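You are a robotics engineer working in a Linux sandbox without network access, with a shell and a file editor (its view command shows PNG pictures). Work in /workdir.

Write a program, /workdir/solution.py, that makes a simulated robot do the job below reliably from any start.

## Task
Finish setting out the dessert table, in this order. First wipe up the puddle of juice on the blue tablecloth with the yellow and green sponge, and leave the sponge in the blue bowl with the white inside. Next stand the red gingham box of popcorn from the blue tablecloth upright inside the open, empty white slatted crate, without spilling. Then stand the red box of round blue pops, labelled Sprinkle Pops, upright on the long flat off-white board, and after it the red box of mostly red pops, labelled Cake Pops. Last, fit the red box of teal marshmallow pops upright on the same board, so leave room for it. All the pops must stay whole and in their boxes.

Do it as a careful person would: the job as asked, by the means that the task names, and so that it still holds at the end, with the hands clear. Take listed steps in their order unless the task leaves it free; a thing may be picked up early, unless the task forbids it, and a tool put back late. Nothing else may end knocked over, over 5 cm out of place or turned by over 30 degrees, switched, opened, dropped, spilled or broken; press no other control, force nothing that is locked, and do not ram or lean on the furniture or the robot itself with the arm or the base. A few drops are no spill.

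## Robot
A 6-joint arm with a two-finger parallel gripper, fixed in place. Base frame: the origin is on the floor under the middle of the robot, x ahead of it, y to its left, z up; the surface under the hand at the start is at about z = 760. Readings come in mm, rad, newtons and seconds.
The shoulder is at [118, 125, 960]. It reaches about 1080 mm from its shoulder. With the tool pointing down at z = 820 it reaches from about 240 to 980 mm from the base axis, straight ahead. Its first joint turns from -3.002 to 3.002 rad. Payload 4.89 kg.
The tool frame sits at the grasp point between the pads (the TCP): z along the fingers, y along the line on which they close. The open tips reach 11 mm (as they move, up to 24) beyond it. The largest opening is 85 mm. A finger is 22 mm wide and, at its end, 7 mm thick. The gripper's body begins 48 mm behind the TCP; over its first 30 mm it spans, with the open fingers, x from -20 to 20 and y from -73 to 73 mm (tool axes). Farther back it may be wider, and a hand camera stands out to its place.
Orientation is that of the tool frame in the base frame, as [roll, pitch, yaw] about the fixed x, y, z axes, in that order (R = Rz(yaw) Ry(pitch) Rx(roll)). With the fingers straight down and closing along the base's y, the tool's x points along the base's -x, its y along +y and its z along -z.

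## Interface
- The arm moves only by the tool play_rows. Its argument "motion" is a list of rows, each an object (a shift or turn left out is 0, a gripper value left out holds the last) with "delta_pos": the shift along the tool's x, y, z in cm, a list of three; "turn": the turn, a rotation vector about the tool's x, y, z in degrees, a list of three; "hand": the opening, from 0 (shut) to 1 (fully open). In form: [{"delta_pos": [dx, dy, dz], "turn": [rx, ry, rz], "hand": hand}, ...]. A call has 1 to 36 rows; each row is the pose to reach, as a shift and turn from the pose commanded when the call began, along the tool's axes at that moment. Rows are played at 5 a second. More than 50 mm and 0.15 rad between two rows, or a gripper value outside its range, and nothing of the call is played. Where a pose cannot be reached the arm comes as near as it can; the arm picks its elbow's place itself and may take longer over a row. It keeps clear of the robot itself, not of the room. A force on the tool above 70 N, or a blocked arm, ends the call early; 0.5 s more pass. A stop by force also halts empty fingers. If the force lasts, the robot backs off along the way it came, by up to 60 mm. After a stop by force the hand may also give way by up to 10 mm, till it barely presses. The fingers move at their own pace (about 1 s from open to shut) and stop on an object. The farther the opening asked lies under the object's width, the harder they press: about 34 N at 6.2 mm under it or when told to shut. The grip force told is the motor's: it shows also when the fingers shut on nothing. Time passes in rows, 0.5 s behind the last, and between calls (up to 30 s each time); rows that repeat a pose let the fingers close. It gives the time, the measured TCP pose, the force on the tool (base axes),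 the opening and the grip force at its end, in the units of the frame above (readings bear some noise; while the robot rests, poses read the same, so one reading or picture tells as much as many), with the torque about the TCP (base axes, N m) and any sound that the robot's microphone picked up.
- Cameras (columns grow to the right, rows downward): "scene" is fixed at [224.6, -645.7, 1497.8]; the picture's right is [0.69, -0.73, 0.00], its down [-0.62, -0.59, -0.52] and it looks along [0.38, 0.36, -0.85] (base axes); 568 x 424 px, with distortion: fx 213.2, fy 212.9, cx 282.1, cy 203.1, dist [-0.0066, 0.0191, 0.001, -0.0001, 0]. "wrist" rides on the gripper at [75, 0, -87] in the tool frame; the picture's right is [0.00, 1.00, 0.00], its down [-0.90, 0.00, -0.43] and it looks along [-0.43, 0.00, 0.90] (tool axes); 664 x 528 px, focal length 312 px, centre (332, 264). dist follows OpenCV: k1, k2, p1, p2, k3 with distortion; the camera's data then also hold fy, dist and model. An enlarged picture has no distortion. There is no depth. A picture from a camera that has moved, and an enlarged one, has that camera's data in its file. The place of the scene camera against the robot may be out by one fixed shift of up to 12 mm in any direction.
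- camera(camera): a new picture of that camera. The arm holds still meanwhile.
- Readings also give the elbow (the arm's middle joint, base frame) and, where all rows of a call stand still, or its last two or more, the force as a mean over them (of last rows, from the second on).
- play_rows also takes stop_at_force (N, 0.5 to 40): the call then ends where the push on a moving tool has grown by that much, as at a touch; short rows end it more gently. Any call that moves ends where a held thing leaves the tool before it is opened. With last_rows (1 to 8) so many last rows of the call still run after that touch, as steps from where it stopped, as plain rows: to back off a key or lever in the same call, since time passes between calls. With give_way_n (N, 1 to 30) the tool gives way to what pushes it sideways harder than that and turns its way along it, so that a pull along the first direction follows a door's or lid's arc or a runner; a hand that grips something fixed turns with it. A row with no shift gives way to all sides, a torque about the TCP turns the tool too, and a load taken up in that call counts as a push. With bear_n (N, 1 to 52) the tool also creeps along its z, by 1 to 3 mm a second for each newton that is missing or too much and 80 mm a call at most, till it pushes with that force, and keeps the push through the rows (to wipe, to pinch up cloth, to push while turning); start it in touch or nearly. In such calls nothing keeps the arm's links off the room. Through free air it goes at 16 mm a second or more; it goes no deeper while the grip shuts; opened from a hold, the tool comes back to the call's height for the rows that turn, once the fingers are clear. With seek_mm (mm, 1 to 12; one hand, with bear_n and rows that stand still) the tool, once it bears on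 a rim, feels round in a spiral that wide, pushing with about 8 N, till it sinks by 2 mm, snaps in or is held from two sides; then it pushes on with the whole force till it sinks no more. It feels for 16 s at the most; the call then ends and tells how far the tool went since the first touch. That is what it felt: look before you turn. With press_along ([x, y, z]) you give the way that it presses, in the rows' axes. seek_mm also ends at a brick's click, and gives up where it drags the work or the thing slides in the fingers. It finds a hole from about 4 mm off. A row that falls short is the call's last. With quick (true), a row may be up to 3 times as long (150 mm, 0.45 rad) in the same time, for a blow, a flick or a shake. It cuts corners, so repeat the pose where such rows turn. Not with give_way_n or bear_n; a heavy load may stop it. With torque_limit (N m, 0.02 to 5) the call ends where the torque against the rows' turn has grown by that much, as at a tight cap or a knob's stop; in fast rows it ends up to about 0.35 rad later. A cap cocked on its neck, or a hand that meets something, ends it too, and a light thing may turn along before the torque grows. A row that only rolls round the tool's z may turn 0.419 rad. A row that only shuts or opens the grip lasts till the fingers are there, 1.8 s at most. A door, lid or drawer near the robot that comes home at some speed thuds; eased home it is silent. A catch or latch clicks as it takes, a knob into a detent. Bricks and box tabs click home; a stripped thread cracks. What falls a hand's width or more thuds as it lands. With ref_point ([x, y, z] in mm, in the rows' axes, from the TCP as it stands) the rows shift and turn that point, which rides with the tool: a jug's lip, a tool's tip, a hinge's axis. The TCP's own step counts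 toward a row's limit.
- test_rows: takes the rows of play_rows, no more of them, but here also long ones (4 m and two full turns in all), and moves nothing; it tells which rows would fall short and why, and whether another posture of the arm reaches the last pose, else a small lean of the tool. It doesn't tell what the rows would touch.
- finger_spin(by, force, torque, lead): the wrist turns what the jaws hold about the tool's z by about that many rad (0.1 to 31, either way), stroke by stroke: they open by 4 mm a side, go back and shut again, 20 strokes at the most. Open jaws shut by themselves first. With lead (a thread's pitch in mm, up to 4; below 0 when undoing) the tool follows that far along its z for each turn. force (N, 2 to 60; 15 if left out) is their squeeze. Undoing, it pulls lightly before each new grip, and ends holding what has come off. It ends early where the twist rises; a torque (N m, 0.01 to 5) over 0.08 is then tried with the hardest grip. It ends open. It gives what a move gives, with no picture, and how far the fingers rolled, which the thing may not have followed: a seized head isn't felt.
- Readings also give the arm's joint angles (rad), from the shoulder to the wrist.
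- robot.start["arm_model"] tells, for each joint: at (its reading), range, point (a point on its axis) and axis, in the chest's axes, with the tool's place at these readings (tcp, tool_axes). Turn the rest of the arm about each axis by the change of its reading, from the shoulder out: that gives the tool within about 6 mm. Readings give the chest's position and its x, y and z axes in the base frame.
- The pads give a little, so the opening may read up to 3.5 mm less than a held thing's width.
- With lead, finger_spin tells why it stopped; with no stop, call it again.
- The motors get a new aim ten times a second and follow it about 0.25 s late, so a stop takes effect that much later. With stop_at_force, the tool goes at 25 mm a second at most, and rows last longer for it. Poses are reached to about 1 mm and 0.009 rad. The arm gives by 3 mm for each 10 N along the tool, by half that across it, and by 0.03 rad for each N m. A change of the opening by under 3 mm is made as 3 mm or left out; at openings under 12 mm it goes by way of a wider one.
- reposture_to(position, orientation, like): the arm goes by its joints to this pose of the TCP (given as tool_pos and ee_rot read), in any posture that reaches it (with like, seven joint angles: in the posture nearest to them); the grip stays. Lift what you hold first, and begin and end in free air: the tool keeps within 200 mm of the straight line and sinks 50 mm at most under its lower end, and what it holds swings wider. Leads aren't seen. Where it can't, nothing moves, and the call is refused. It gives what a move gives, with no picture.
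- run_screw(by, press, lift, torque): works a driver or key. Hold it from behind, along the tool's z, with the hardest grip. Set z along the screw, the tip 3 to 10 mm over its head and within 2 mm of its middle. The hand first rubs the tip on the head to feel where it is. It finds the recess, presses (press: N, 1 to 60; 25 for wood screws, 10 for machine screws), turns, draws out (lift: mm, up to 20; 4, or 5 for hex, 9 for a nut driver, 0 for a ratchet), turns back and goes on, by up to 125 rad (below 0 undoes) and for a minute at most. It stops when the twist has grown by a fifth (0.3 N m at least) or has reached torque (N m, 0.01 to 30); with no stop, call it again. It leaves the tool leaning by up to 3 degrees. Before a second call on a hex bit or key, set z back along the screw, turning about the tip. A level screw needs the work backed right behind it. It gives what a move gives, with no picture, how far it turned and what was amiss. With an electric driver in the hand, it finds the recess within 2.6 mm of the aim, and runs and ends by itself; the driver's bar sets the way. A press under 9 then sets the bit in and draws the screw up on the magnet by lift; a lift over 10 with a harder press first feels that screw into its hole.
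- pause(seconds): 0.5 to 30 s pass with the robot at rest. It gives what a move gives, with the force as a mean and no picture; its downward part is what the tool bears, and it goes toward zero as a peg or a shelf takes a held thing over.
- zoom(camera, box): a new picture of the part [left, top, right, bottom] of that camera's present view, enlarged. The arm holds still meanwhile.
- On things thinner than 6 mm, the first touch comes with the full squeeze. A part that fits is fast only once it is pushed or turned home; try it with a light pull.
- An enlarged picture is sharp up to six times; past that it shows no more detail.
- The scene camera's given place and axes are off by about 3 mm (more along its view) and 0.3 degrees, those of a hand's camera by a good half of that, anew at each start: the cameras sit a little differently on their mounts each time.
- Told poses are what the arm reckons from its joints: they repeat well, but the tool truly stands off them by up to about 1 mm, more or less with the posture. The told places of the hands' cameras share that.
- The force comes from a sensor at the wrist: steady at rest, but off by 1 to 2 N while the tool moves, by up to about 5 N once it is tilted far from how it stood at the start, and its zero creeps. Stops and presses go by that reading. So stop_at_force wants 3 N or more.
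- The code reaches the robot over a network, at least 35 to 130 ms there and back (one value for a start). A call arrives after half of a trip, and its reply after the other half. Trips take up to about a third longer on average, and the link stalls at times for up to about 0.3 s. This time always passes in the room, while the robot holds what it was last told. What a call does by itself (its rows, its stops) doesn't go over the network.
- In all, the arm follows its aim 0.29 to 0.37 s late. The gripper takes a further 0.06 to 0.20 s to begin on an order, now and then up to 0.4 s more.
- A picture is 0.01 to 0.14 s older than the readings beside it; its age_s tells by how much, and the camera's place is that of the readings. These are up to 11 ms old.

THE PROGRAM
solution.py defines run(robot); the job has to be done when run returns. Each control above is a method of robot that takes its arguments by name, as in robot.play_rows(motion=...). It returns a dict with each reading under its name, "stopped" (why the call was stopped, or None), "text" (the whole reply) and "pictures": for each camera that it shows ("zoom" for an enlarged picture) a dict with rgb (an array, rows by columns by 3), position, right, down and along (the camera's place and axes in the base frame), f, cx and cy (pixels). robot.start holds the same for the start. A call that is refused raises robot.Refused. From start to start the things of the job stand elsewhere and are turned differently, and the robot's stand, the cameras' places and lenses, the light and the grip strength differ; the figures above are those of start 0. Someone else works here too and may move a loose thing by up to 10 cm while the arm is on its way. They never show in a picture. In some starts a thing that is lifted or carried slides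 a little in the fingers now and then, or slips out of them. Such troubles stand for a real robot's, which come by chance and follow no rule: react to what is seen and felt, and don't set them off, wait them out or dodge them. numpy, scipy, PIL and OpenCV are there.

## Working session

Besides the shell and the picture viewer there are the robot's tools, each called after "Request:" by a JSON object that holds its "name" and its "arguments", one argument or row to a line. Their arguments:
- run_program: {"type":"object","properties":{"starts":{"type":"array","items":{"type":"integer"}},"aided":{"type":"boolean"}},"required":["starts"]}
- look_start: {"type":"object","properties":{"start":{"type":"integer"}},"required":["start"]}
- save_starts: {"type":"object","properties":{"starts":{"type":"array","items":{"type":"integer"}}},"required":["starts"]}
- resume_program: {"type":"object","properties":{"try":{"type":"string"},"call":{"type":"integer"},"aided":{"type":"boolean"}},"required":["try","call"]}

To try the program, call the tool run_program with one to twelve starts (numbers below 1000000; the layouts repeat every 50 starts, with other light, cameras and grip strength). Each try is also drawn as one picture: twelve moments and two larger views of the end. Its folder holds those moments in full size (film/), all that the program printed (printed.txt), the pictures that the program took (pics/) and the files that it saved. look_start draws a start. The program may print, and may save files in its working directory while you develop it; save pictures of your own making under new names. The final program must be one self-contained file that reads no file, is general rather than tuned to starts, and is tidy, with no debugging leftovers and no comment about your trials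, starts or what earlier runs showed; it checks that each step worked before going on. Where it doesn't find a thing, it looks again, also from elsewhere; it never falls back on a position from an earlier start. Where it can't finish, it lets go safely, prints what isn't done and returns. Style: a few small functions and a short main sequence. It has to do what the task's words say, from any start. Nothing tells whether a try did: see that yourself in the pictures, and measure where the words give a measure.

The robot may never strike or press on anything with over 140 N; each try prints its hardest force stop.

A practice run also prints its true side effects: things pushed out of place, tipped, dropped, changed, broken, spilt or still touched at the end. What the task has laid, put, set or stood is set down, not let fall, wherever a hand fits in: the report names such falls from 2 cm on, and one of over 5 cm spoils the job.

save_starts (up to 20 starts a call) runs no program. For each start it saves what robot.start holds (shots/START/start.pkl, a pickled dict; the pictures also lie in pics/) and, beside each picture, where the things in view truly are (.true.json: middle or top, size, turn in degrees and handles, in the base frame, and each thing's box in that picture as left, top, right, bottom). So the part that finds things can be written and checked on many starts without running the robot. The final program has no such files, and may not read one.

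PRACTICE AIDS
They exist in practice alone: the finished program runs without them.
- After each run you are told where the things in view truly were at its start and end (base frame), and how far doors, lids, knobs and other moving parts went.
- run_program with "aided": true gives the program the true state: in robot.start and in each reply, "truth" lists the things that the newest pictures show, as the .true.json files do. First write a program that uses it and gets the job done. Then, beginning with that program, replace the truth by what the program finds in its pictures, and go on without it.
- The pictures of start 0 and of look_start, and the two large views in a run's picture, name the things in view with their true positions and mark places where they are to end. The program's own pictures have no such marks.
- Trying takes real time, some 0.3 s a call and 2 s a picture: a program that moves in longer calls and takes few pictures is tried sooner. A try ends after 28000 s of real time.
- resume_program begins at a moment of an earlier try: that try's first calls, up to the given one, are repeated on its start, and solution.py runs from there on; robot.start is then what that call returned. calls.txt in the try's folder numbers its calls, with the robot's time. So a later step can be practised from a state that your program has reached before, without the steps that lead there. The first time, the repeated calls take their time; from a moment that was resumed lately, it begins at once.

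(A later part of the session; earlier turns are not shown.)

```bash
cd /workdir && ls && cat build.sh dev.sh && wc -l src/*.py && diff main.py good_032.py && echo same && cat src/a_head.py
```

```text
__pycache__
all0.txt
all1.txt
base.py
build.sh
c0.txt
c1.txt
dbg.py
dbg_force.py
dev.sh
disp0.txt
ed.py
exp1.py
good_022.py
good_027.py
good_031.py
good_032.py
kin.py
l2.sh
lg.py
main.py
main_029.py
main_old.py
o1.txt
o2.txt
old
p0.txt
p1.txt
pc1.pkl
pc2.pkl
pics
plan.py
runs
shots
solution.py
src
src_029
start0
static.npy
t_526.py
t_547.py
t_732.py
t_all.py
t_bd.py
t_blk.py
t_cache.py
t_cal.py
t_cal2.py
t_chk.py
t_cmp.py
t_cmp1.py
t_cr.py
t_crate.py
t_crop.py
t_dbg.py
t_disp.py
t_early.py
t_f.py
t_fa.py
t_face.py
t_find.py
t_fm.py
t_grip.py
t_hold.py
t_id.py
t_light.py
t_lim.py
t_lim2.py
t_list.py
t_loc.py
t_low.py
t_mem.py
t_mg.py
t_mont.py
t_mv.py
t_mvd.py
t_near.py
t_near2.py
t_o.py
t_ortho.py
t_park.py
t_pc.py
t_pf.py
t_plan.py
t_pop.py
t_pop2.py
t_prof.py
t_pv.py
t_r.py
t_rim.py
t_rng.py
t_self.py
t_self2.py
t_self3.py
t_self4.py
t_seq.py
t_show.py
t_sight.py
t_slide.py
t_sp.py
t_sv.py
t_top.py
t_trk.py
t_wipe.py
t_world.py
tl.py
v
cat /workdir/src/[a-z]_*.py > /workdir/main.py
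sh /workdir/build.sh; cat /workdir/main.py /workdir/dbg.py > /workdir/solution.py
  152 src/a_head.py
  328 src/b_see.py
  403 src/c_plan.py
  315 src/d_act.py
 1198 total
same
"""Set out the dessert table: wipe up the juice, then put away the popcorn and the pops.

Everything is found with the wrist camera, by fitting the things' known shapes to its
pictures. Lengths are in mm and angles in degrees. A pose is a 4 x 4 matrix in the base
frame; a thing's origin is the middle of its underside, with x along its length.
"""
import copy
import functools
import itertools
from collections import namedtuple

import cv2
import numpy as np
from scipy import ndimage

TABLE = 760.0
BASE = np.array([60.0, 0.0, 960.0])
OPEN = 85.0

# shade: the colour mask in which a thing's edges show; least: the match that it takes to
# count as found; floor: the height at which it carries another thing; heads: the middles of
# its pops, with the label facing +y.
Kind = namedtuple('Kind', 'size shade least floor heads', defaults=(0, ()))
KINDS = {
    'bowl': Kind((248, 248, 100), 'solid', 0.47, floor=8),
    'crate': Kind((395, 154, 133), 'bright', 0.33, floor=6),
    'board': Kind((370, 116, 9), 'solid', 0.2, floor=9),
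    'sponge': Kind((90, 60, 32), 'green', 0.35),
    'marshmallow pops': Kind((110, 68, 112), 'red', 0.24, heads=(
        (-67, 20, 155), (-32, 19, 145), (-2, 20, 157), (32, 20, 156), (67, 19, 145),
        (-52, -23, 158), (-19, -24, 163), (17, -22, 158), (50, -21, 151))),
    'cake pops': Kind((110, 68, 112), 'red', 0.24, heads=(
        (6, 20, 133), (69, 20, 149), (-42, -22, 152), (6, -21, 151), (54, -21, 151))),
    'sprinkle pops': Kind((105, 68, 112), 'red', 0.24, heads=(
        (-34, 23, 153), (11, 21, 142), (-19, -29, 172), (23, -28, 173), (66, -28, 178))),
    'popcorn': Kind((106, 61, 163), 'popcorn', 0.09),
}
POPS = ('sprinkle pops', 'cake pops', 'marshmallow pops')
BOXES = ('popcorn',) + POPS
HOMES = {'sponge': 'bowl', 'popcorn': 'crate', **dict.fromkeys(POPS, 'board')}
HEAD_RADIUS = 18
STRIPE = (39, 75)
WALL = 10
CLUTTER_HEIGHT = 80

CELL = 4.0
GRID = np.stack(np.meshgrid(np.arange(-300, 1300, CELL), np.arange(-1200, 1200, CELL), [TABLE],
                            indexing='ij'), -1)[:, :, 0]
RANGE = np.linalg.norm((GRID - BASE)[..., :2], axis=-1)


class Trouble(Exception):
    """A step did not go as planned."""


# ---------------------------------------------------------------- geometry

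def rotation(vector):
    return cv2.Rodrigues(np.radians(vector))[0]


def frame(position=(0, 0, 0), **turns):
    """A pose at `position`, turned about the named fixed axes in the order given."""
    pose = np.eye(4)
    for axis, angle in turns.items():
        pose[:3, :3] = rotation([float(angle) * (axis == name) for name in 'xyz']) @ pose[:3, :3]
    pose[:3, 3] = position
    return pose


def tool(position, heading, lean=0.0):
    """A tool pose with the fingers down, leaning towards `heading`; the camera trails."""
    return frame(position, y=180 - lean, z=heading)


def polar(radius, azimuth, z):
    angle = np.radians(azimuth)
    return np.array([BASE[0] + radius * np.cos(angle), BASE[1] + radius * np.sin(angle), z])


def bearing(vector):
    return np.degrees(np.arctan2(vector[1], vector[0]))


def lifted(pose, rise):
    return frame((0, 0, rise)) @ pose


def backed(pose, distance):
    return pose @ frame((0, 0, -distance))


def transform(poses, points):
    """Points of shape (m, 3) as placed by one pose or by a stack of them."""
    return np.asarray(points) @ np.swapaxes(poses[..., :3, :3], -1, -2) + poses[..., None, :3, 3]


def turn_between(a, b):
    return np.degrees(cv2.Rodrigues(a[:3, :3].T @ b[:3, :3])[0].ravel())


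def shift(a, b):
    return np.linalg.norm(a[:3, 3] - b[:3, 3])


def gap(a, b):
    """How far two poses lie apart, a degree counting as 6 mm."""
    return max(shift(a, b), 6 * np.linalg.norm(turn_between(a, b)))


def blend(a, b, share):
    pose = frame(a[:3, 3] + share * (b[:3, 3] - a[:3, 3]))
    pose[:3, :3] = a[:3, :3] @ rotation(share * turn_between(a, b))
    return pose


def subdivide(way, step):
    poses = [way[0]]
    for a, b in zip(way, way[1:]):
        count = int(np.ceil(gap(a, b) / step - 1e-6))
        poses += [b if k == count else blend(a, b, k / count) for k in range(1, count + 1)]
    return poses


def lattice(*axes):
    return np.array(list(itertools.product(*axes)), float)


def offsets(shifts, angles, axis):
    """A stack of poses: every shift with every turn about one axis."""
    turns = np.array([frame(**{axis: angle}) for angle in angles])
    poses = np.tile(turns, (len(shifts), 1, 1))
    poses[:, :3, 3] = np.repeat(shifts, len(turns), axis=0)
    return poses


def cells(points):
    """The indices of the grid cells under some points."""
    indices = np.rint((points - GRID[0, 0])[:, :2] / CELL).clip(0, np.array(RANGE.shape) - 1)
    return tuple(indices.astype(int).T)


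def outside(name, pose, points):
    """How far points lie outside a thing's outline as seen from above; negative within."""
    length, width, _ = KINDS[name].size
    local = abs((points - pose[:3, 3]) @ pose[:3, :2])
    if name == 'bowl':
        return np.linalg.norm(local, axis=-1) - length / 2
    beyond = local - (length / 2, width / 2)
    return np.linalg.norm(beyond.clip(0), axis=-1) + beyond.max(axis=-1).clip(max=0)
```

```bash
cd /workdir && cat src/b_see.py
```

```text
# ---------------------------------------------------------------- seeing

# The right half of the open hand in the wrist picture, in focal lengths from its centre.
HAND_OUTLINE = np.array([(0, 188), (85, 188), (125, 215), (140, 175), (98, 105), (100, 38),
                         (135, 38), (185, 100), (215, 120), (400, 120), (900, 900), (0, 900)]) / 312


def colour_mask(rgb, shade):
    """How far each pixel of a picture shows a shade."""
    r, g, b = cv2.split(cv2.GaussianBlur(np.float32(rgb), (0, 0), 0.7) + 4)
    least, most = np.minimum(np.minimum(r, g), b), np.maximum(np.maximum(r, g), b)
    if shade == 'bright':
        return 2.5 * np.log((least + 10) / (262 - least))
    if shade == 'redness':
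        return cv2.GaussianBlur(np.clip(2.5 * (r - g) / (r + g), 0, 1), (0, 0), 1.9)
    if shade == 'gingham':
        checks = (r > 1.15 * g) & (b > 0.9 * g) & (r > b)
        return cv2.morphologyEx(np.uint8(checks), cv2.MORPH_CLOSE, np.ones((11, 11)))
    if shade == 'popcorn':
        cream = np.clip(25 * (g - b) / (g + b) - 0.25, 0, 1) * (g > 0.75 * r)
        return np.clip((r / b - 0.3) / 0.7, 0, 1) * (1 - cv2.GaussianBlur(cream, (0, 0), 1.5) / 2)
    return {
        'solid': (r > 0.45 * b) | (g > 0.78 * b) | (g < 1.35 * r),
        'red': (r > np.minimum(1.7 * g, g + 80)) & (r > 1.4 * b),
        'green': (g > 1.15 * r) & (g > 1.15 * b),
        'teal': (g > 1.25 * r) & (g > 0.8 * b) & (b > 0.9 * g),
        'pale': (least > 0.6 * most) & (most > 70),
        'pink': (r > 1.1 * g) & (r < 1.9 * g) & (b > 0.85 * g) & (b < 1.4 * g),
    }[shade]


class View:
    """A wrist picture whose colour masks can be read at points in space."""

    def __init__(self, picture, load=None):
        self.rgb, self.position = np.uint8(picture['rgb']), np.array(picture['position'], float)
        focal, centre = picture['f'], np.array([picture['cx'], picture['cy']])
        lens = np.array([(focal, 0, centre[0]), (0, focal, centre[1]), (0, 0, 1)])
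        lens = lens @ [picture[axis] for axis in ('right', 'down', 'along')]
        self.projection = np.c_[lens, -lens @ self.position]
        self.hidden = np.zeros(self.rgb.shape[:2], np.uint8)
        for side in (-1, 1):
            cv2.fillPoly(self.hidden, [np.int32(HAND_OUTLINE * (side, 1) * focal + centre)], 1)
        if load is not None:
            outline = np.int32(np.dstack(self.pixels(load)))
            cv2.fillConvexPoly(self.hidden, cv2.convexHull(outline), 1)

    @functools.lru_cache(maxsize=32)
    def mask(self, shade):
        """A shade's mask, NaN behind the hand and the load; but redness is to show the load."""
        mask = cv2.GaussianBlur(np.float32(colour_mask(self.rgb, shade)), (0, 0), 0.6)
        return mask if shade == 'redness' else np.where(self.hidden, np.float32('nan'), mask)

    def pixels(self, points):
        points = np.float32(points).reshape(-1, points.shape[-2], 3)
        column, row, depth = cv2.split(cv2.transform(points, self.projection))
        return [np.clip(value / np.maximum(depth, 1e-3), -9999, 9999) for value in (column, row)]

    def read(self, shade, points):
        """A mask's values at the points; NaN outside the picture."""
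        values = cv2.remap(self.mask(shade), *self.pixels(points), cv2.INTER_LINEAR,
                           borderValue=np.nan)
        return values.reshape(points.shape[:-1])


def average(values, axis=None, prior=1e-6):
    """The mean of the values that are known, drawn towards 0 where they are few."""
    return np.nansum(values, axis) / (np.isfinite(values).sum(axis) + prior)


def share(views, shade, points):
    return average([view.read(shade, points) for view in views])


def facing(views, point, direction, least):
    """The views that look at a point from about this direction."""
    sights = [view.position - point for view in views]
    return [view for view, sight in zip(views, sights)
            if sight @ direction > least * np.linalg.norm(sight)]


def layer(views, shade, height):
    """What each view shows on the level plane at this height over the table."""
    return np.array([view.read(shade, GRID + (0, 0, height)) for view in views])


def tablecloth(views):
    """Maps of where the cloth is bare, and of the whole table."""
    bare = np.fmin.reduce(layer(views, 'solid', 0)) < 0.5
    patches, _ = ndimage.label(ndimage.binary_opening(bare, iterations=2))
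    largest = patches == np.argmax(np.bincount(patches[patches > 0], minlength=1))
    table = np.zeros(bare.shape, np.uint8)
    cv2.fillConvexPoly(table, cv2.convexHull(cv2.findNonZero(np.uint8(largest))), 1)
    return bare, table > 0


def level(x0, x1, y0, y1, z):
    return np.array([(x0, y0, z), (x1, y0, z), (x1, y1, z), (x0, y1, z)], float)


def sides(length, width, low, high):
    ring = level(-length / 2, length / 2, -width / 2, width / 2, 0)
    return [np.array([a, b, b, a]) + np.outer((low, low, high, high), (0, 0, 1))
            for a, b in zip(ring, np.roll(ring, -1, axis=0))]


def faces(name):
    """The polygons that show in a thing's shade, anticlockwise as seen from outside."""
    length, width, height = KINDS[name].size
    x, y = length / 2, width / 2
    if name in POPS:
        return sides(length, width, 0, STRIPE[0]) + sides(length, width, STRIPE[1], height)
    if name == 'bowl':
        angles = np.linspace(0, 2 * np.pi, 40, endpoint=False)
        return [np.c_[x * np.cos(angles), y * np.sin(angles), np.full(40, height)]]
    if name == 'crate':
        return [level(-x, x, -y, WALL - y, height), level(-x, x, y - WALL, y, height),
                level(-x, WALL - x, -y, y, height), level(x - WALL, x, -y, y, height)]
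    top = [level(-x, x, -y, y, height)]
    return top if name == 'sponge' else top + sides(length, width, 0, height)


def edge_points(name):
    """Points on the faces' edges, each with the way inwards, the room there and the normal."""
    found = []
    for face in faces(name):
        normal = np.cross(face[1] - face[0], face[2] - face[1])
        normal /= np.linalg.norm(normal)
        for a, b in zip(face, np.roll(face, -1, axis=0)):
            length = np.linalg.norm(b - a)
            inwards = np.cross(normal, b - a) / length
            room = ((face - a) @ inwards).max() / 2
            count = round(length / max(12, KINDS[name].size[0] / 20))
            found += [(a + (b - a) * (k + 0.5) / count, inwards, [room], normal)
                      for k in range(count if length > WALL else 0)]
    return [np.array(column) for column in zip(*found)]


EDGES = {name: edge_points(name) for name in KINDS}


def match(name, poses, views, blur):
    """For each pose, how well the shade steps across the thing's visible edges."""
    points, inwards, room, normals = EDGES[name]
    depth = blur * (np.arange(len(points))[:, None] % 3 + 1) / 3
    inner = transform(poses, points + inwards * np.minimum(depth, room))
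    outer = transform(poses, points - inwards * depth)
    steps = []
    for view in views:
        sight = view.position - inner
        towards = (sight * (normals @ np.swapaxes(poses[:, :3, :3], 1, 2))).sum(-1)
        step = view.read(KINDS[name].shade, inner) - view.read(KINDS[name].shade, outer)
        step[towards < 0.15 * np.linalg.norm(sight, axis=-1)] = np.nan
        steps.append(np.clip(step, -1, 1))
    return average(np.hstack(steps), axis=1, prior=12)


def fit(name, pose, views, blurs=(12, 12, 6, 6, 3, 3, 2)):
    """Slide and turn a standing thing until it matches the views."""
    notches = np.array([0, -1, 1, -2, 2])
    for blur in blurs:
        step = notches * blur / 3
        turns = [0] if name == 'bowl' else np.degrees(step / (KINDS[name].size[0] / 2))
        poses = pose @ offsets(lattice(step, step, [0]), turns, 'z')
        pose = poses[np.argmax(match(name, poses, views, blur))]
    return pose


def quality(name, pose, views, blur=12):
    return match(name, pose[None], views, blur)[0]


def hints(name, views):
    """A map of the table in which the thing stands out, and whether it does so as a ring."""
    height = KINDS[name].size[2]
    if name in POPS:
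        low, stripe, high = (layer(views, 'red', z) for z in (20, 57, 93))
        return average(np.minimum(low, high) - stripe, axis=0).clip(0), True
    if name == 'popcorn':
        prism = np.vstack([layer(views, 'solid', z) for z in (0, 50, 100, height)])
        return tablecloth(views)[1] & (np.fmin.reduce(prism) > 0.5), False
    plane = layer(views, KINDS[name].shade, height)
    least = np.fmin.reduce(plane)
    return np.where(np.isfinite(least), least, np.nanmedian(least)), name == 'crate'


def candidates(name, views, free, count):
    """The poses in the free cells at which the thing's outline best fits its map."""
    plane, ring = hints(name, views)
    length = KINDS[name].size[0]
    span = np.arange(-(length // 1.6 // CELL), length // 1.6 // CELL + 1) * CELL
    yaws = [0] if name == 'bowl' else np.arange(0, 180, 900 / length)
    fits = []
    for yaw in yaws:
        beyond = outside(name, frame(z=yaw), lattice(span, span, [0])) + WALL / 2 * (name == 'crate')
        plus = abs(beyond) < 6 if ring else abs(beyond + 10) < 10
        minus = ~plus & (abs(beyond) < 18 if ring else abs(beyond - 8) < 8)
        kernel = (plus / plus.sum() - minus / minus.sum()).reshape(len(span), -1)
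        fitting = cv2.filter2D(np.float32(plane), -1, np.float32(kernel)) * free
        fits.append(cv2.dilate(fitting, None)[::3, ::3].copy())
    fits = np.array(fits)
    highest = ndimage.maximum_filter(fits, (9, 3, 3), mode='wrap')
    peaks = map(tuple, np.argwhere((fits == highest) & (fits > 0.01)))
    return [frame(GRID[3 * row, 3 * column], z=yaws[turn])
            for turn, row, column in sorted(peaks, key=lambda peak: -fits[peak])[:count]]


def core(name, pose):
    """Points well inside a thing: as long as it stands there, they hide the cloth."""
    length, width, height = KINDS[name].size
    if name == 'bowl':
        return transform(pose, lattice((-75, 0, 75), (-75, 0, 75), [height]))
    heights = (12, 25, height - 25, height - 12) if name in BOXES else [height - 4]
    x, y = length / 2 - width / 5, width / 2 - width / 5
    return transform(pose, lattice(np.linspace(-x, x, 5), (-y, 0, y), heights))


def likeness(name, pose, views):
    """From 0 to 1: how far a thing of the right shape also has the right colours."""
    if name in POPS:
        return 1
    if name == 'popcorn':
        return min(1, gingham_rim(pose, views) / 0.5)
    return share(views, 'green' if name == 'sponge' else 'pale', core(name, pose))


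def flavour(name, pose, views):
    """How well the pops over a box suit a name: the cake pops are red, the marshmallows teal."""
    top = transform(pose, lattice(np.linspace(-45, 45, 7), (-20, 20), [155]))
    red, teal = share(views, 'red', top), share(views, 'teal', top)
    return (0.15 - red - teal, red, teal)[POPS.index(name)]


def gingham_rim(pose, views):
    """The share of gingham seen where the upper walls of the popcorn box should be."""
    length, width, height = KINDS['popcorn'].size
    rim = np.vstack([lattice(np.linspace(-40, 40, 7), (-width / 2, width / 2), [height - 12]),
                     lattice((-length / 2, length / 2), np.linspace(-20, 20, 5), [height - 12])])
    return share(views, 'gingham', transform(pose, rim))


def gingham_end(pose, view):
    """The share of gingham seen high on the end of the popcorn box that faces the camera."""
    length, _, height = KINDS['popcorn'].size
    end = np.sign((view.position - pose[:3, 3]) @ pose[:3, 0]) * length / 2
    patch = lattice([end], np.linspace(-20, 20, 5), height - np.array([12, 22, 32]))
    return share([view], 'gingham', transform(pose, patch))


def label_forward(pose, views):
    """The pose of a pop box, turned half round if need be so that its label faces +y."""
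    def label_seen(pose):
        label = transform(pose, lattice((-15, 0, 15), [34], (42, 57, 72)))
        return average([view.read('pale', label) - 0.4
                        for view in facing(views, label[4], pose[:3, 1], 0.15)])
    return max((pose, pose @ frame(z=180)), key=label_seen)


def juice(views, where):
    """The cells of the largest patch of juice among the table cells given."""
    pink = average(layer(views, 'pink', 0), axis=0) > 0.5
    patches, count = ndimage.label(ndimage.binary_opening(pink & where))
    if not count:
        return np.zeros_like(where)
    return patches == np.argmax(np.bincount(patches[patches > 0]))


class Hold:
    """A thing in the hand; a box's near end is watched to tell how it slides."""

    def __init__(self, name, origin, hand, view):
        self.name, self.origin = name, origin
        self.grip = self.planned = np.linalg.inv(origin) @ hand
        length, width, height = KINDS[name].size
        end = -np.sign(self.grip[0, 2]) * length / 2
        margin = -3 if name == 'popcorn' else 10
        self.face = np.random.default_rng(0).uniform(
            (end, -width / 2 - margin, -margin), (end, width / 2 + margin, height + margin - 2), (1200, 3))
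        near = (abs(self.face[:, 1]) < width / 2 + 4) & (self.face[:, 2] > -8)
        self.pattern = near * view.read('redness', transform(origin, self.face))

    def corners(self, hand):
        length, width, height = KINDS[self.name].size
        return transform(hand @ np.linalg.inv(self.grip), lattice(
            (-length / 2 - 4, length / 2 + 4), (-width / 2 - 4, width / 2 + 4), (-4, height + 4)))

    def likeness(self, view, pose):
        """How well the end of the box, at this pose, correlates with its first picture."""
        pairs = np.array([self.pattern, view.read('redness', transform(pose, self.face))])
        pairs = pairs[:, np.isfinite(pairs).all(axis=0)]
        a, b = pairs - average(pairs, axis=1)[:, None]
        return a @ b / np.sqrt((a @ a) * (b @ b) + 1e-9) * len(a) / (len(a) + 20)

    def follow(self, view, hand):
        """Bring the grip up to date from a picture; whether the thing was recognised."""
        if self.name not in BOXES:
            return True
        pivot = frame(self.grip[:3, 3])
        before = hand @ np.linalg.inv(self.grip) @ pivot
        slides = offsets(lattice(range(-12, 13, 4), [0], range(-36, 9, 4)), range(-26, 27, 2), 'y')
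        for step in (2, 1, 1, 0.5, 0.5, 0):
            cost = 0.002 * np.linalg.norm(slides[:, :3, 3], axis=1) + 0.05 * abs(slides[:, 0, 2])
            likeness = [self.likeness(view, pose) for pose in before @ slides @ np.linalg.inv(pivot)]
            best = np.argmax(likeness - cost)
            shifts = np.arange(-2, 3) * step
            slides = offsets(lattice(shifts, [0], shifts), shifts * 0.7, 'y') @ slides[best]
        if recognised := likeness[best] > 0.55:
            self.grip = pivot @ np.linalg.inv(before @ slides[0]) @ hand
        return recognised

    def slid(self):
        """Whether the thing has slid so far that it should be taken anew."""
        return shift(self.grip, self.planned) > 10 or abs(self.tilt()) > 10

    def tilt(self):
        """How far the thing has pivoted in the pads."""
        turn = self.planned[:3, :3] @ self.grip[:3, :3].T
        return np.degrees(np.arctan2(turn[0, 2], turn[2, 2]))

    def landing(self, spot):
        """Tool poses from the touch of the thing's lowest edge until it stands flat on a spot."""
        edge = np.array([np.sign(self.tilt()) * KINDS[self.name].size[0] / 2, 0, 0])
        way = np.array([spot @ frame(edge, y=angle) @ frame(-edge) @ self.grip
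                        for angle in np.linspace(self.tilt(), 0, 6)])
        way[:, :3, :3] = (spot @ self.planned)[:3, :3]
        return way
```

```bash
cd /workdir && cat src/c_plan.py
```

```text
# ---------------------------------------------------------------- room to move

def balls(low, high, radius):
    """Rows of x, y, z and radius that roughly fill a block."""
    axes = [np.linspace(a + radius, b - radius,
                        int(np.ceil((b - a - 2 * radius) / max(1.3 * radius, 12))) + 1)
            if b - a > 2 * radius else [(a + b) / 2] for a, b in zip(low, high)]
    return lattice(*axes, [radius])


FINGER = np.vstack([balls((-11, 42, -26), (11, 52, 15), 5), balls((-18, 40, -48), (18, 68, -24), 12)])
HAND = np.vstack([
    FINGER, FINGER * (1, -1, 1, 1),
    balls((-20, -73, -90), (20, 73, -48), 12),       # knuckles
    balls((-30, -38, -110), (37, 38, -84), 12),      # body
    balls((-38, -38, -170), (38, 38, -80), 38),
    balls((-57, -15, -115), (-35, 15, -77), 8),      # plug
    balls((35, -8, -125), (70, 8, -100), 8),         # bracket
    balls((62, -15, -116), (98, 15, -80), 15)])      # camera
LINK_RADII = (65, 55, 45, 45, 45, 45, 45, 47, 47, 45, 45, 46, 45, 46, 42, 42)
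# How far the balls of links, fingers and hand may dip into the table.
TABLE_LEEWAY = np.repeat((0, 1000, 10), (len(LINK_RADII), 2 * len(FINGER), len(HAND) - 2 * len(FINGER)))
MAST = np.array([-75, -169])
UP = np.array([0, 0, 1.0])
FAR, STANDOFF, CLOSE = 230, 120, 55
HOVER = 20
DETOURS = ((0, 110), (0, 70, 140), (0, -45, 45, -90, 90), (0, -45, 45, -90, 90), (0, -25, 25),
           (0, 0.15, 0.3, 0.4, 0.5, 0.6, 0.7), (0, 25, 50, 90, 135, 165, 195))


class Linkage:
    """The arm's joint angles and links for a tool pose, with the elbow up."""

    def __init__(self, start):
        model = start['arm_model']
        joints, across = np.array(model['point']), np.array(model['axis'][1])
        along = np.array(model['tool_axes'][2])
        self.upper = np.linalg.norm(np.cross(joints[3] - joints[1], across))
        self.fore = np.linalg.norm(np.cross(joints[4] - joints[3], across))
        self.side = (joints[5] - joints[0]) @ across
        self.wrist = np.linalg.norm(np.cross(joints[6] - joints[5], along))
        self.hand = (model['tcp'] - joints[5]) @ along
        self.limits = np.delete(np.array(model['range']), 2, axis=0)
        # Narrower ranges keep the arm from folding onto itself and off the wrist's singularity.
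        self.limits[1, 0], self.limits[2, 1], self.limits[4] = -0.85, 2.76, (0.22, 2.52)

    def solve(self, poses):
        """Joint angles, the slack left in the joints (as a length) and points along the links."""
        x, z = poses[:, :3, 0], poses[:, :3, 2]
        flange = poses[:, :3, 3] - self.hand * z - BASE
        pan = (np.arctan2(flange[:, 1], flange[:, 0])
               - np.arcsin(np.minimum(1, self.side / np.hypot(flange[:, 0], flange[:, 1]))))
        out = np.c_[np.cos(pan), np.sin(pan), 0 * pan]
        across = np.cross(UP, out)
        link = np.cross(z, across)
        link /= np.linalg.norm(link, axis=1, keepdims=True)
        wrist = flange - self.wrist * link - self.side * across
        reach = np.linalg.norm(wrist, axis=1)
        bend = np.arccos(np.clip((reach ** 2 - self.upper ** 2 - self.fore ** 2)
                                 / (2 * self.upper * self.fore), -1, 1))
        tilt = (np.arctan2((wrist * out).sum(1), wrist[:, 2])
                - np.arctan2(self.fore * np.sin(bend), self.upper + self.fore * np.cos(bend)))
        pitch = tilt + bend + np.arctan2(link[:, 2], (link * out).sum(1))
        swivel = np.arccos((z * across).sum(1))
        roll = np.arctan2((np.cross(x, link) * z).sum(1), -(link * x).sum(1))
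        angles = np.c_[pan, tilt, bend, pitch, swivel, roll]
        spare = np.minimum(angles - self.limits[:, 0], self.limits[:, 1] - angles).min(axis=1)
        slack = np.minimum(200 * spare, self.upper + self.fore - reach)
        elbow = self.upper * (np.sin(tilt)[:, None] * out + np.cos(tilt)[:, None] * UP)
        forearm = np.linspace(elbow, wrist + 0.06 * (wrist - elbow), 9)
        points = [*forearm, wrist - 15 * across, wrist + 60 * across,
                  wrist + self.side * across - 15 * link, flange - 50 * link,
                  flange - 15 * z, flange + 35 * z, flange + 80 * z]
        return angles, slack, np.stack(points, axis=1) + BASE


def distance(name, pose, points):
    """How far points lie from a standing thing, pops included; bowl and crate are hollow."""
    kind = KINDS[name]
    flat = outside(name, pose, points)
    above = points[..., 2] - pose[2, 3] - kind.size[2]
    if name in ('bowl', 'crate'):
        taper = -above.clip(max=0) if name == 'bowl' else 0
        flat = np.maximum(flat + 0.2 * taper, -flat - WALL - 0.45 * taper)
    apart = np.hypot(flat.clip(0), above.clip(0))
    if kind.heads:
        local = (points - pose[:3, 3]) @ pose[:3, :3]
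        beyond = local - local.clip(np.min(kind.heads, axis=0), np.max(kind.heads, axis=0))
        apart = np.minimum(apart, np.linalg.norm(beyond, axis=-1) - HEAD_RADIUS)
    return apart


def cargo(name, grip):
    """Balls that stand for a held thing, in the tool's frame."""
    length, width, height = KINDS[name].size
    filled = np.vstack([balls((-length / 2, -width / 2, 0), (length / 2, width / 2, height), 14),
                        *[(*head, HEAD_RADIUS) for head in KINDS[name].heads]])
    return np.c_[transform(np.linalg.inv(grip), filled[:, :3]), filled[:, 3]]


def first(option):
    return option[0]


def risk(clearance):
    return np.exp(-np.maximum(clearance, -60) / 12)


class World:
    """What is known of the table, and the room that it leaves the arm."""

    def __init__(self, start):
        self.linkage = Linkage(start)
        self.things, self.done, self.views, self.tried = {}, set(), [], []
        self.table = self.puddle = np.zeros(RANGE.shape, bool)
        self.to_clutter = np.full(RANGE.shape, 1000.0)

    def resting(self, name, pose):
        """The pose at the height of whatever carries the thing there."""
        home = HOMES.get(name)
        inside = home in self.things and outside(home, self.things[home], pose[:3, 3]) < -15
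        return lifted(pose, TABLE + (KINDS[home].floor if inside else 0) - pose[2, 3])

    def vacant(self, points):
        """Whether points lie clear of all the boxes found so far."""
        return np.all([outside(name, pose, points) > 22
                       for name, pose in self.things.items() if name in BOXES], axis=0)

    def find(self, name):
        """The pose of the best likeness of a thing anywhere in the views, or None."""
        best, best_score = None, KINDS[name].least
        free = RANGE < (900 if name in HOMES else 1150)
        if HOMES.get(name) in self.things:
            free |= outside(HOMES[name], self.things[HOMES[name]], GRID) < 0
        for guess in candidates(name, self.views, free & self.vacant(GRID), 20 if name in BOXES else 7):
            pose = fit(name, self.resting(name, guess), self.views)
            score = quality(name, pose, self.views) * likeness(name, pose, self.views)
            if score > best_score and self.vacant(pose[:3, 3]):
                best, best_score = pose, score
        return best

    def name_pops(self):
        """The pop boxes are alike in shape: share out their names by the pops' colours."""
        names = [name for name in POPS if name not in self.done]
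        poses = [self.things.pop(name) for name in names if name in self.things]
        order = max(itertools.permutations(names, len(poses)), key=lambda order: sum(
            flavour(name, pose, self.views) for name, pose in zip(order, poses)))
        for name, pose in zip(order, poses):
            self.things[name] = label_forward(fit(name, pose, self.views), self.views)

    def update(self, views):
        """Find all that isn't put away yet; whatever else covers the cloth is clutter."""
        self.views = views
        gone = self.moved(views)
        self.done -= {name for name, home in HOMES.items() if name in gone or home in gone}
        kept = self.done | {HOMES[name] for name in self.done if name in HOMES}
        self.things = {name: pose for name, pose in self.things.items() if name in kept}
        for name in KINDS:
            if name not in self.things and (pose := self.find(name)) is not None:
                self.things[name] = pose
        self.name_pops()
        bare, self.table = tablecloth(views)
        covered = self.table & ~bare
        for name, pose in self.things.items():
            covered &= outside(name, pose, GRID) > (4 if name in ('board', 'crate') else 10)
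        self.puddle = juice(views, covered & self.isolated(covered))
        covered &= ~ndimage.binary_dilation(self.puddle, iterations=3)
        clutter = ndimage.binary_opening(covered, np.ones((5, 5)))
        self.to_clutter = ndimage.distance_transform_edt(~clutter) * CELL

    @staticmethod
    def isolated(covered):
        """The cells of patches that are of a puddle's size and within easy reach."""
        patches, _ = ndimage.label(ndimage.binary_opening(covered, np.ones((5, 5))))
        area = np.bincount(patches.ravel())[patches] * CELL ** 2
        return (area > 2000) & (area < 22000) & (RANGE < 850)

    def bareness(self, name, views):
        """The share of cloth seen where a thing should be, with nothing else in between."""
        points, seen = core(name, self.things[name]), []
        for view in facing(views, points[-1], UP, 0.25):
            rays = np.linspace(points, view.position, 40)
            blocked = self.apart(rays.reshape(-1, 3), name).reshape(40, -1).min(axis=0) < 4
            seen.append(np.where(blocked, np.nan, 1 - view.read('solid', points)))
        return average(seen, prior=4)

    def moved(self, views):
        """The things through which the cloth now shows."""
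        return [name for name in self.things if self.bareness(name, views) > 0.22
                and not (name == 'sponge' and name in self.done)]

    def missing(self):
        names = [name for name in KINDS if name not in self.things]
        return names + (['juice'] if 'juice' not in self.done and not self.puddle.any() else [])

    def room(self, poses, skip=None, grip=None):
        """The least gap at each pose; `skip` is the thing reached for, or held by `grip`."""
        angles, slack, links = self.linkage.solve(poses)
        carried = HAND if grip is None else np.vstack([HAND, cargo(skip, grip)])
        points = np.concatenate([links, transform(poses, carried[:, :3])], axis=1)
        radii = np.broadcast_to(np.r_[LINK_RADII, carried[:, 3]], points.shape[:2])
        over = points[..., 2] - radii - TABLE
        gaps = np.linalg.norm(points[..., :2] - MAST, axis=-1) - radii
        gaps -= np.where(points[..., 2] > 1310, 45, 10)
        gaps[:, :len(TABLE_LEEWAY)] = np.minimum(gaps[:, :len(TABLE_LEEWAY)],
                                                 over[:, :len(TABLE_LEEWAY)] + TABLE_LEEWAY)
        near = over < 260
        gaps[near] = np.minimum(gaps[near], self.apart(points[near], skip) - radii[near])
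        slack[1:][abs(np.diff(angles[:, 5])) > 1] = -100
        return np.minimum(gaps.min(axis=1), slack + 15 * (slack > 0))

    def apart(self, points, skip):
        """How far points lie from the nearest thing on the table."""
        above = (points[:, 2] - TABLE - CLUTTER_HEIGHT).clip(0)
        return np.min([np.hypot(self.to_clutter[cells(points)], above)]
                      + [distance(name, pose, points) for name, pose in self.things.items()
                         if name not in (skip, 'board')], axis=0)

    def clearance(self, way, *load):
        return self.room(np.array(subdivide(way, 25)), *load).min()

    def swing(self, a, b):
        """A way from one pose to another that goes round the base."""
        ends = []
        for pose, angles in zip((a, b), self.linkage.solve(np.array([a, b]))[0]):
            offset, heading = pose[:3, 3] - BASE, bearing(pose[:3, 1]) - 90
            heading += 360 * round((np.degrees(angles[0] - angles[5]) - heading) / 360)
            lean = np.degrees(np.arctan2(-pose[2, 0], -pose[2, 2]))
            ends.append(np.array([np.hypot(*offset[:2]), bearing(offset), pose[2, 3], heading, lean]))
        count = int((abs(ends[1] - ends[0]) * (1, 12, 1, 4, 4)).max() / 30) + 2
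        return [a] + [tool(polar(*at[:3]), *at[3:]) for at in np.linspace(*ends, count)[1:-1]] + [b]

    def judge(self, way, *load):
        """What a way costs for being tight, and whether it is free. A load costs for being
        high as well, since that is where a slip does harm."""
        way = np.array(subdivide(way, 25))
        room = self.room(way, *load)
        cost = risk(2 * room - 22).sum() / 5
        if load:
            drops = way[1:, 2, 3] - load[1][2, 3] - TABLE
            steps = np.linalg.norm(np.diff(way[:, :3, 3], axis=0), axis=1)
            harm = np.interp(drops, (30, 70, 270), (0, 0.006, 0.01))
            cost += steps @ harm * (1 if load[0] in BOXES else 0.2)
        return cost, room.min() > min(0, room[0] - 2)

    def route(self, a, b):
        """A way for the empty hand: up, across and down, if need be backing out first or
        coming in from ahead; or else a detour. None if there is no way."""
        for ending in ([b], [lifted(backed(b, -100), 220), b]):
            ways = []
            for out, z in itertools.product((a, backed(a, 100)), (1140, 1080, 1020, 960, 0)):
                across = self.swing(*(lifted(end, max(0, z - end[2, 3])) for end in (out, ending[0])))
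                way = [a, out, *across, *ending]
                cost, free = self.judge(way)
                ways.append((not free, cost + 0.05 * len(ways), way))
            blocked, _, way = min(ways, key=lambda option: option[:2])
            if not blocked:
                return way
        return self.haul(a, b)[1]

    def detour(self, a, b, back, lead, x, y, turn, share, rise):
        """A low way for a load. It backs out, bulges and turns aside on the way, rises after a
        share of it and ends with a straight lead."""
        low = max(a[2, 3], b[2, 3] + HOVER)
        out = backed(lifted(a, 10), back) if back else a
        entry = frame(lead * np.cross(UP, b[:3, 1])) @ b
        path = self.swing(*(lifted(end, max(0, low - end[2, 3])) for end in (out, entry)))
        for k, bulge in enumerate(np.sin(np.linspace(0, np.pi, len(path)))):
            at = path[k][:3, 3]
            path[k] = frame(at + bulge * np.array([x, y, 0]), z=bulge * turn) @ frame(-at) @ path[k]
        path.append(lifted(b, low - b[2, 3]))
        k = int(share * len(path))
        return [a, out, *path[:k + 1], *[lifted(pose, rise) for pose in path[k:]], b]

    def haul(self, a, b, *load):
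        """The cost and the poses of the best way found by varying a detour."""
        @functools.cache
        def cost(settings):
            tightness, free = self.judge(self.detour(a, b, *settings), *load)
            return not free, tightness

        found = []
        for rise in (0, 165):
            settings = (0, 0, 0, 0, 0, 0, rise)
            for k, values in 3 * list(enumerate(DETOURS)):
                settings = min((settings[:k] + (value,) + settings[k + 1:] for value in values), key=cost)
            found.append(settings)
        best = min(found, key=cost)
        return (np.inf, None) if cost(best)[0] else (cost(best)[1], self.detour(a, b, *best))

    def access(self, name, pose, grip):
        """The room that the open hand has on its way to or from a thing that stands at a pose."""
        then = copy.copy(self)
        then.things = {**self.things, name: pose}
        clear = backed(pose @ grip, STANDOFF)
        return min(then.clearance([pose @ grip, clear], name),
                   then.clearance([clear, lifted(clear, 100)]))


def parking(world, hand, hold):
    """The place on the cloth straight below a load, if it can be left there; else None."""
    spot = frame((0, 0, TABLE), z=bearing((hand @ np.linalg.inv(hold.grip))[:3, 1]) - 90)
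    spot[:2, 3] = (hand - hold.landing(spot)[0])[:2, 3]
    length, width, _ = KINDS[hold.name].size
    outline = transform(spot, lattice((-1, 0, 1), (-1, 0, 1), [0]) * (length / 2 + 8, width / 2 + 8, 0))
    free = (world.table[cells(outline)].all()
            and all(outside(name, pose, outline).min() > 0 for name, pose in world.things.items())
            and world.clearance([hand, spot @ hold.planned], hold.name, hold.planned) > 3)
    return spot if free else None


def grips(name):
    """Tool poses in a thing's own frame, each with a cost. Boxes are pinched near the rim,
    which is as deep as the pads reach, and from an end, under the pops."""
    length, _, height = KINDS[name].size
    if name == 'sponge':
        options = [(abs(lean) / 200 + abs(x) / 150, (x, 0, 30), lean)
                   for lean in range(-40, 50, 10) for x in (0, -18, 18)]
    elif name == 'popcorn':
        options = [(0, (0, 0, height - 19), 15), (0.02, (-5, 0, height - 16), 25)]
        options += [(0.1, (22 - length / 2, 0, height - 16), lean) for lean in (25, 35, 45)]
    else:
        options = [(cost, (inset - length / 2, 0, height - 15), lean)
                   for cost, inset in ((0, 21), (0.25, 17)) for lean in range(45, 85, 5)]
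    heads = np.reshape(KINDS[name].heads, (-1, 3))
    for (cost, point, lean), end in itertools.product(options, (0, 180)):
        grip = frame(z=end) @ tool(point, 0, lean)
        hand = transform(np.array([backed(grip, d) for d in (0, 15, 30, 60)]), HAND[:, :3])
        apart = np.linalg.norm(hand[..., None, :] - heads, axis=-1) - HAND[:, 3:] - HEAD_RADIUS
        if apart.min(initial=60) > 3:
            yield cost + risk(2 * apart.min(initial=60)), grip


def spots(world, name):
    """The poses in which a thing may be left, each with a cost. The sponge may go in end first.
    Pop boxes stand across the board, side by side, and its middle is kept for the last."""
    if name == 'sponge':
        places = lattice([0], range(0, 360, 30), (0, -20, 20))
    elif name == 'popcorn':
        places = lattice((0, -90, 90), (90, -90, 0, 180), [0])
    else:
        places = lattice([0] if name == POPS[-1] else (-118, 118), (90, -90), [0])
    home, floor = world.things[HOMES[name]], KINDS[HOMES[name]].floor
    return [(abs(tilt) / 150 + abs(x) / 200, home @ frame((x, 0, floor), y=tilt, z=yaw))
            for x, yaw, tilt in places]


def choices(world, name):
    """Grips with spots that leave room at both ends, each with a cost: first the best of each
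    spot and end, then the second best, and so on. A grip costs more each time it is tried."""
    takes = []
    for cost, grip in grips(name):
        room = world.access(name, world.things[name], grip)
        cost += 0.2 * sum(gap(world.things[name] @ grip, take) < 25 for take in world.tried)
        takes += [(cost + risk(room), grip)] if room > 0 else []
    alike = {}
    for cost, grip in sorted(takes, key=first)[:16]:
        for index, (extra, spot) in enumerate(spots(world, name)):
            over = lifted(spot @ grip, KINDS[HOMES[name]].size[2] + HOVER)
            room = min(world.access(name, spot, grip), world.clearance([over, spot @ grip], name, grip))
            if room > 0:
                alike.setdefault((index, grip[1, 1] > 0), []).append((cost + extra + risk(room), grip, spot))
    ranked = [((rank, choice[0]), choice) for group in alike.values()
              for rank, choice in enumerate(sorted(group, key=first))]
    return [choice for _, choice in sorted(ranked, key=first)]


def plan(world, name, hand):
    """The grip and the spot for a thing that leave the most room from start to end."""
    best = (np.inf, None, None)
    for count, (cost, grip, spot) in enumerate(choices(world, name)[:16], 1):
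        take = world.things[name] @ grip
        if cost < best[0] and world.route(hand, backed(take, STANDOFF)):
            cost += world.haul(take, spot @ grip, name, grip)[0] / 4
            best = min(best, (cost, grip, spot), key=first)
        if count >= 4 and best[0] < np.inf:
            break
    if best[0] == np.inf:
        raise Trouble(f'there is no room to move the {name}')
    return best[1:]


def plan_wipe(world, grip):
    """To-and-fro strokes over the puddle, turned the way that leaves the most room."""
    wet = GRID[world.puddle]
    best = (np.inf, None)
    for yaw in range(0, 360, 15):
        middle = frame(wet.mean(axis=0), z=yaw)
        local = transform(np.linalg.inv(middle), wet)
        low, high = local.min(axis=0), local.max(axis=0)
        inset = min(32, (high - low)[0] / 2)
        lanes = np.linspace(low[0] + inset, high[0] - inset, 2 + int((high - low)[0] / 130))
        way = [middle @ frame((x, y, 0)) @ grip
               for x in lanes for y in (low[1] - 8, high[1] + 8, low[1] - 8)]
        clearance = world.clearance([lifted(way[0], 60), *way, lifted(way[-1], 60)], 'sponge', grip)
        roll = world.linkage.solve(way[0][None])[0][0, 5]
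        if clearance > 0:
            best = min(best, (risk(clearance) + 0.02 * abs(roll), way), key=first)
    if best[1] is None:
        raise Trouble('there is no room to wipe')
    return best[1]
```

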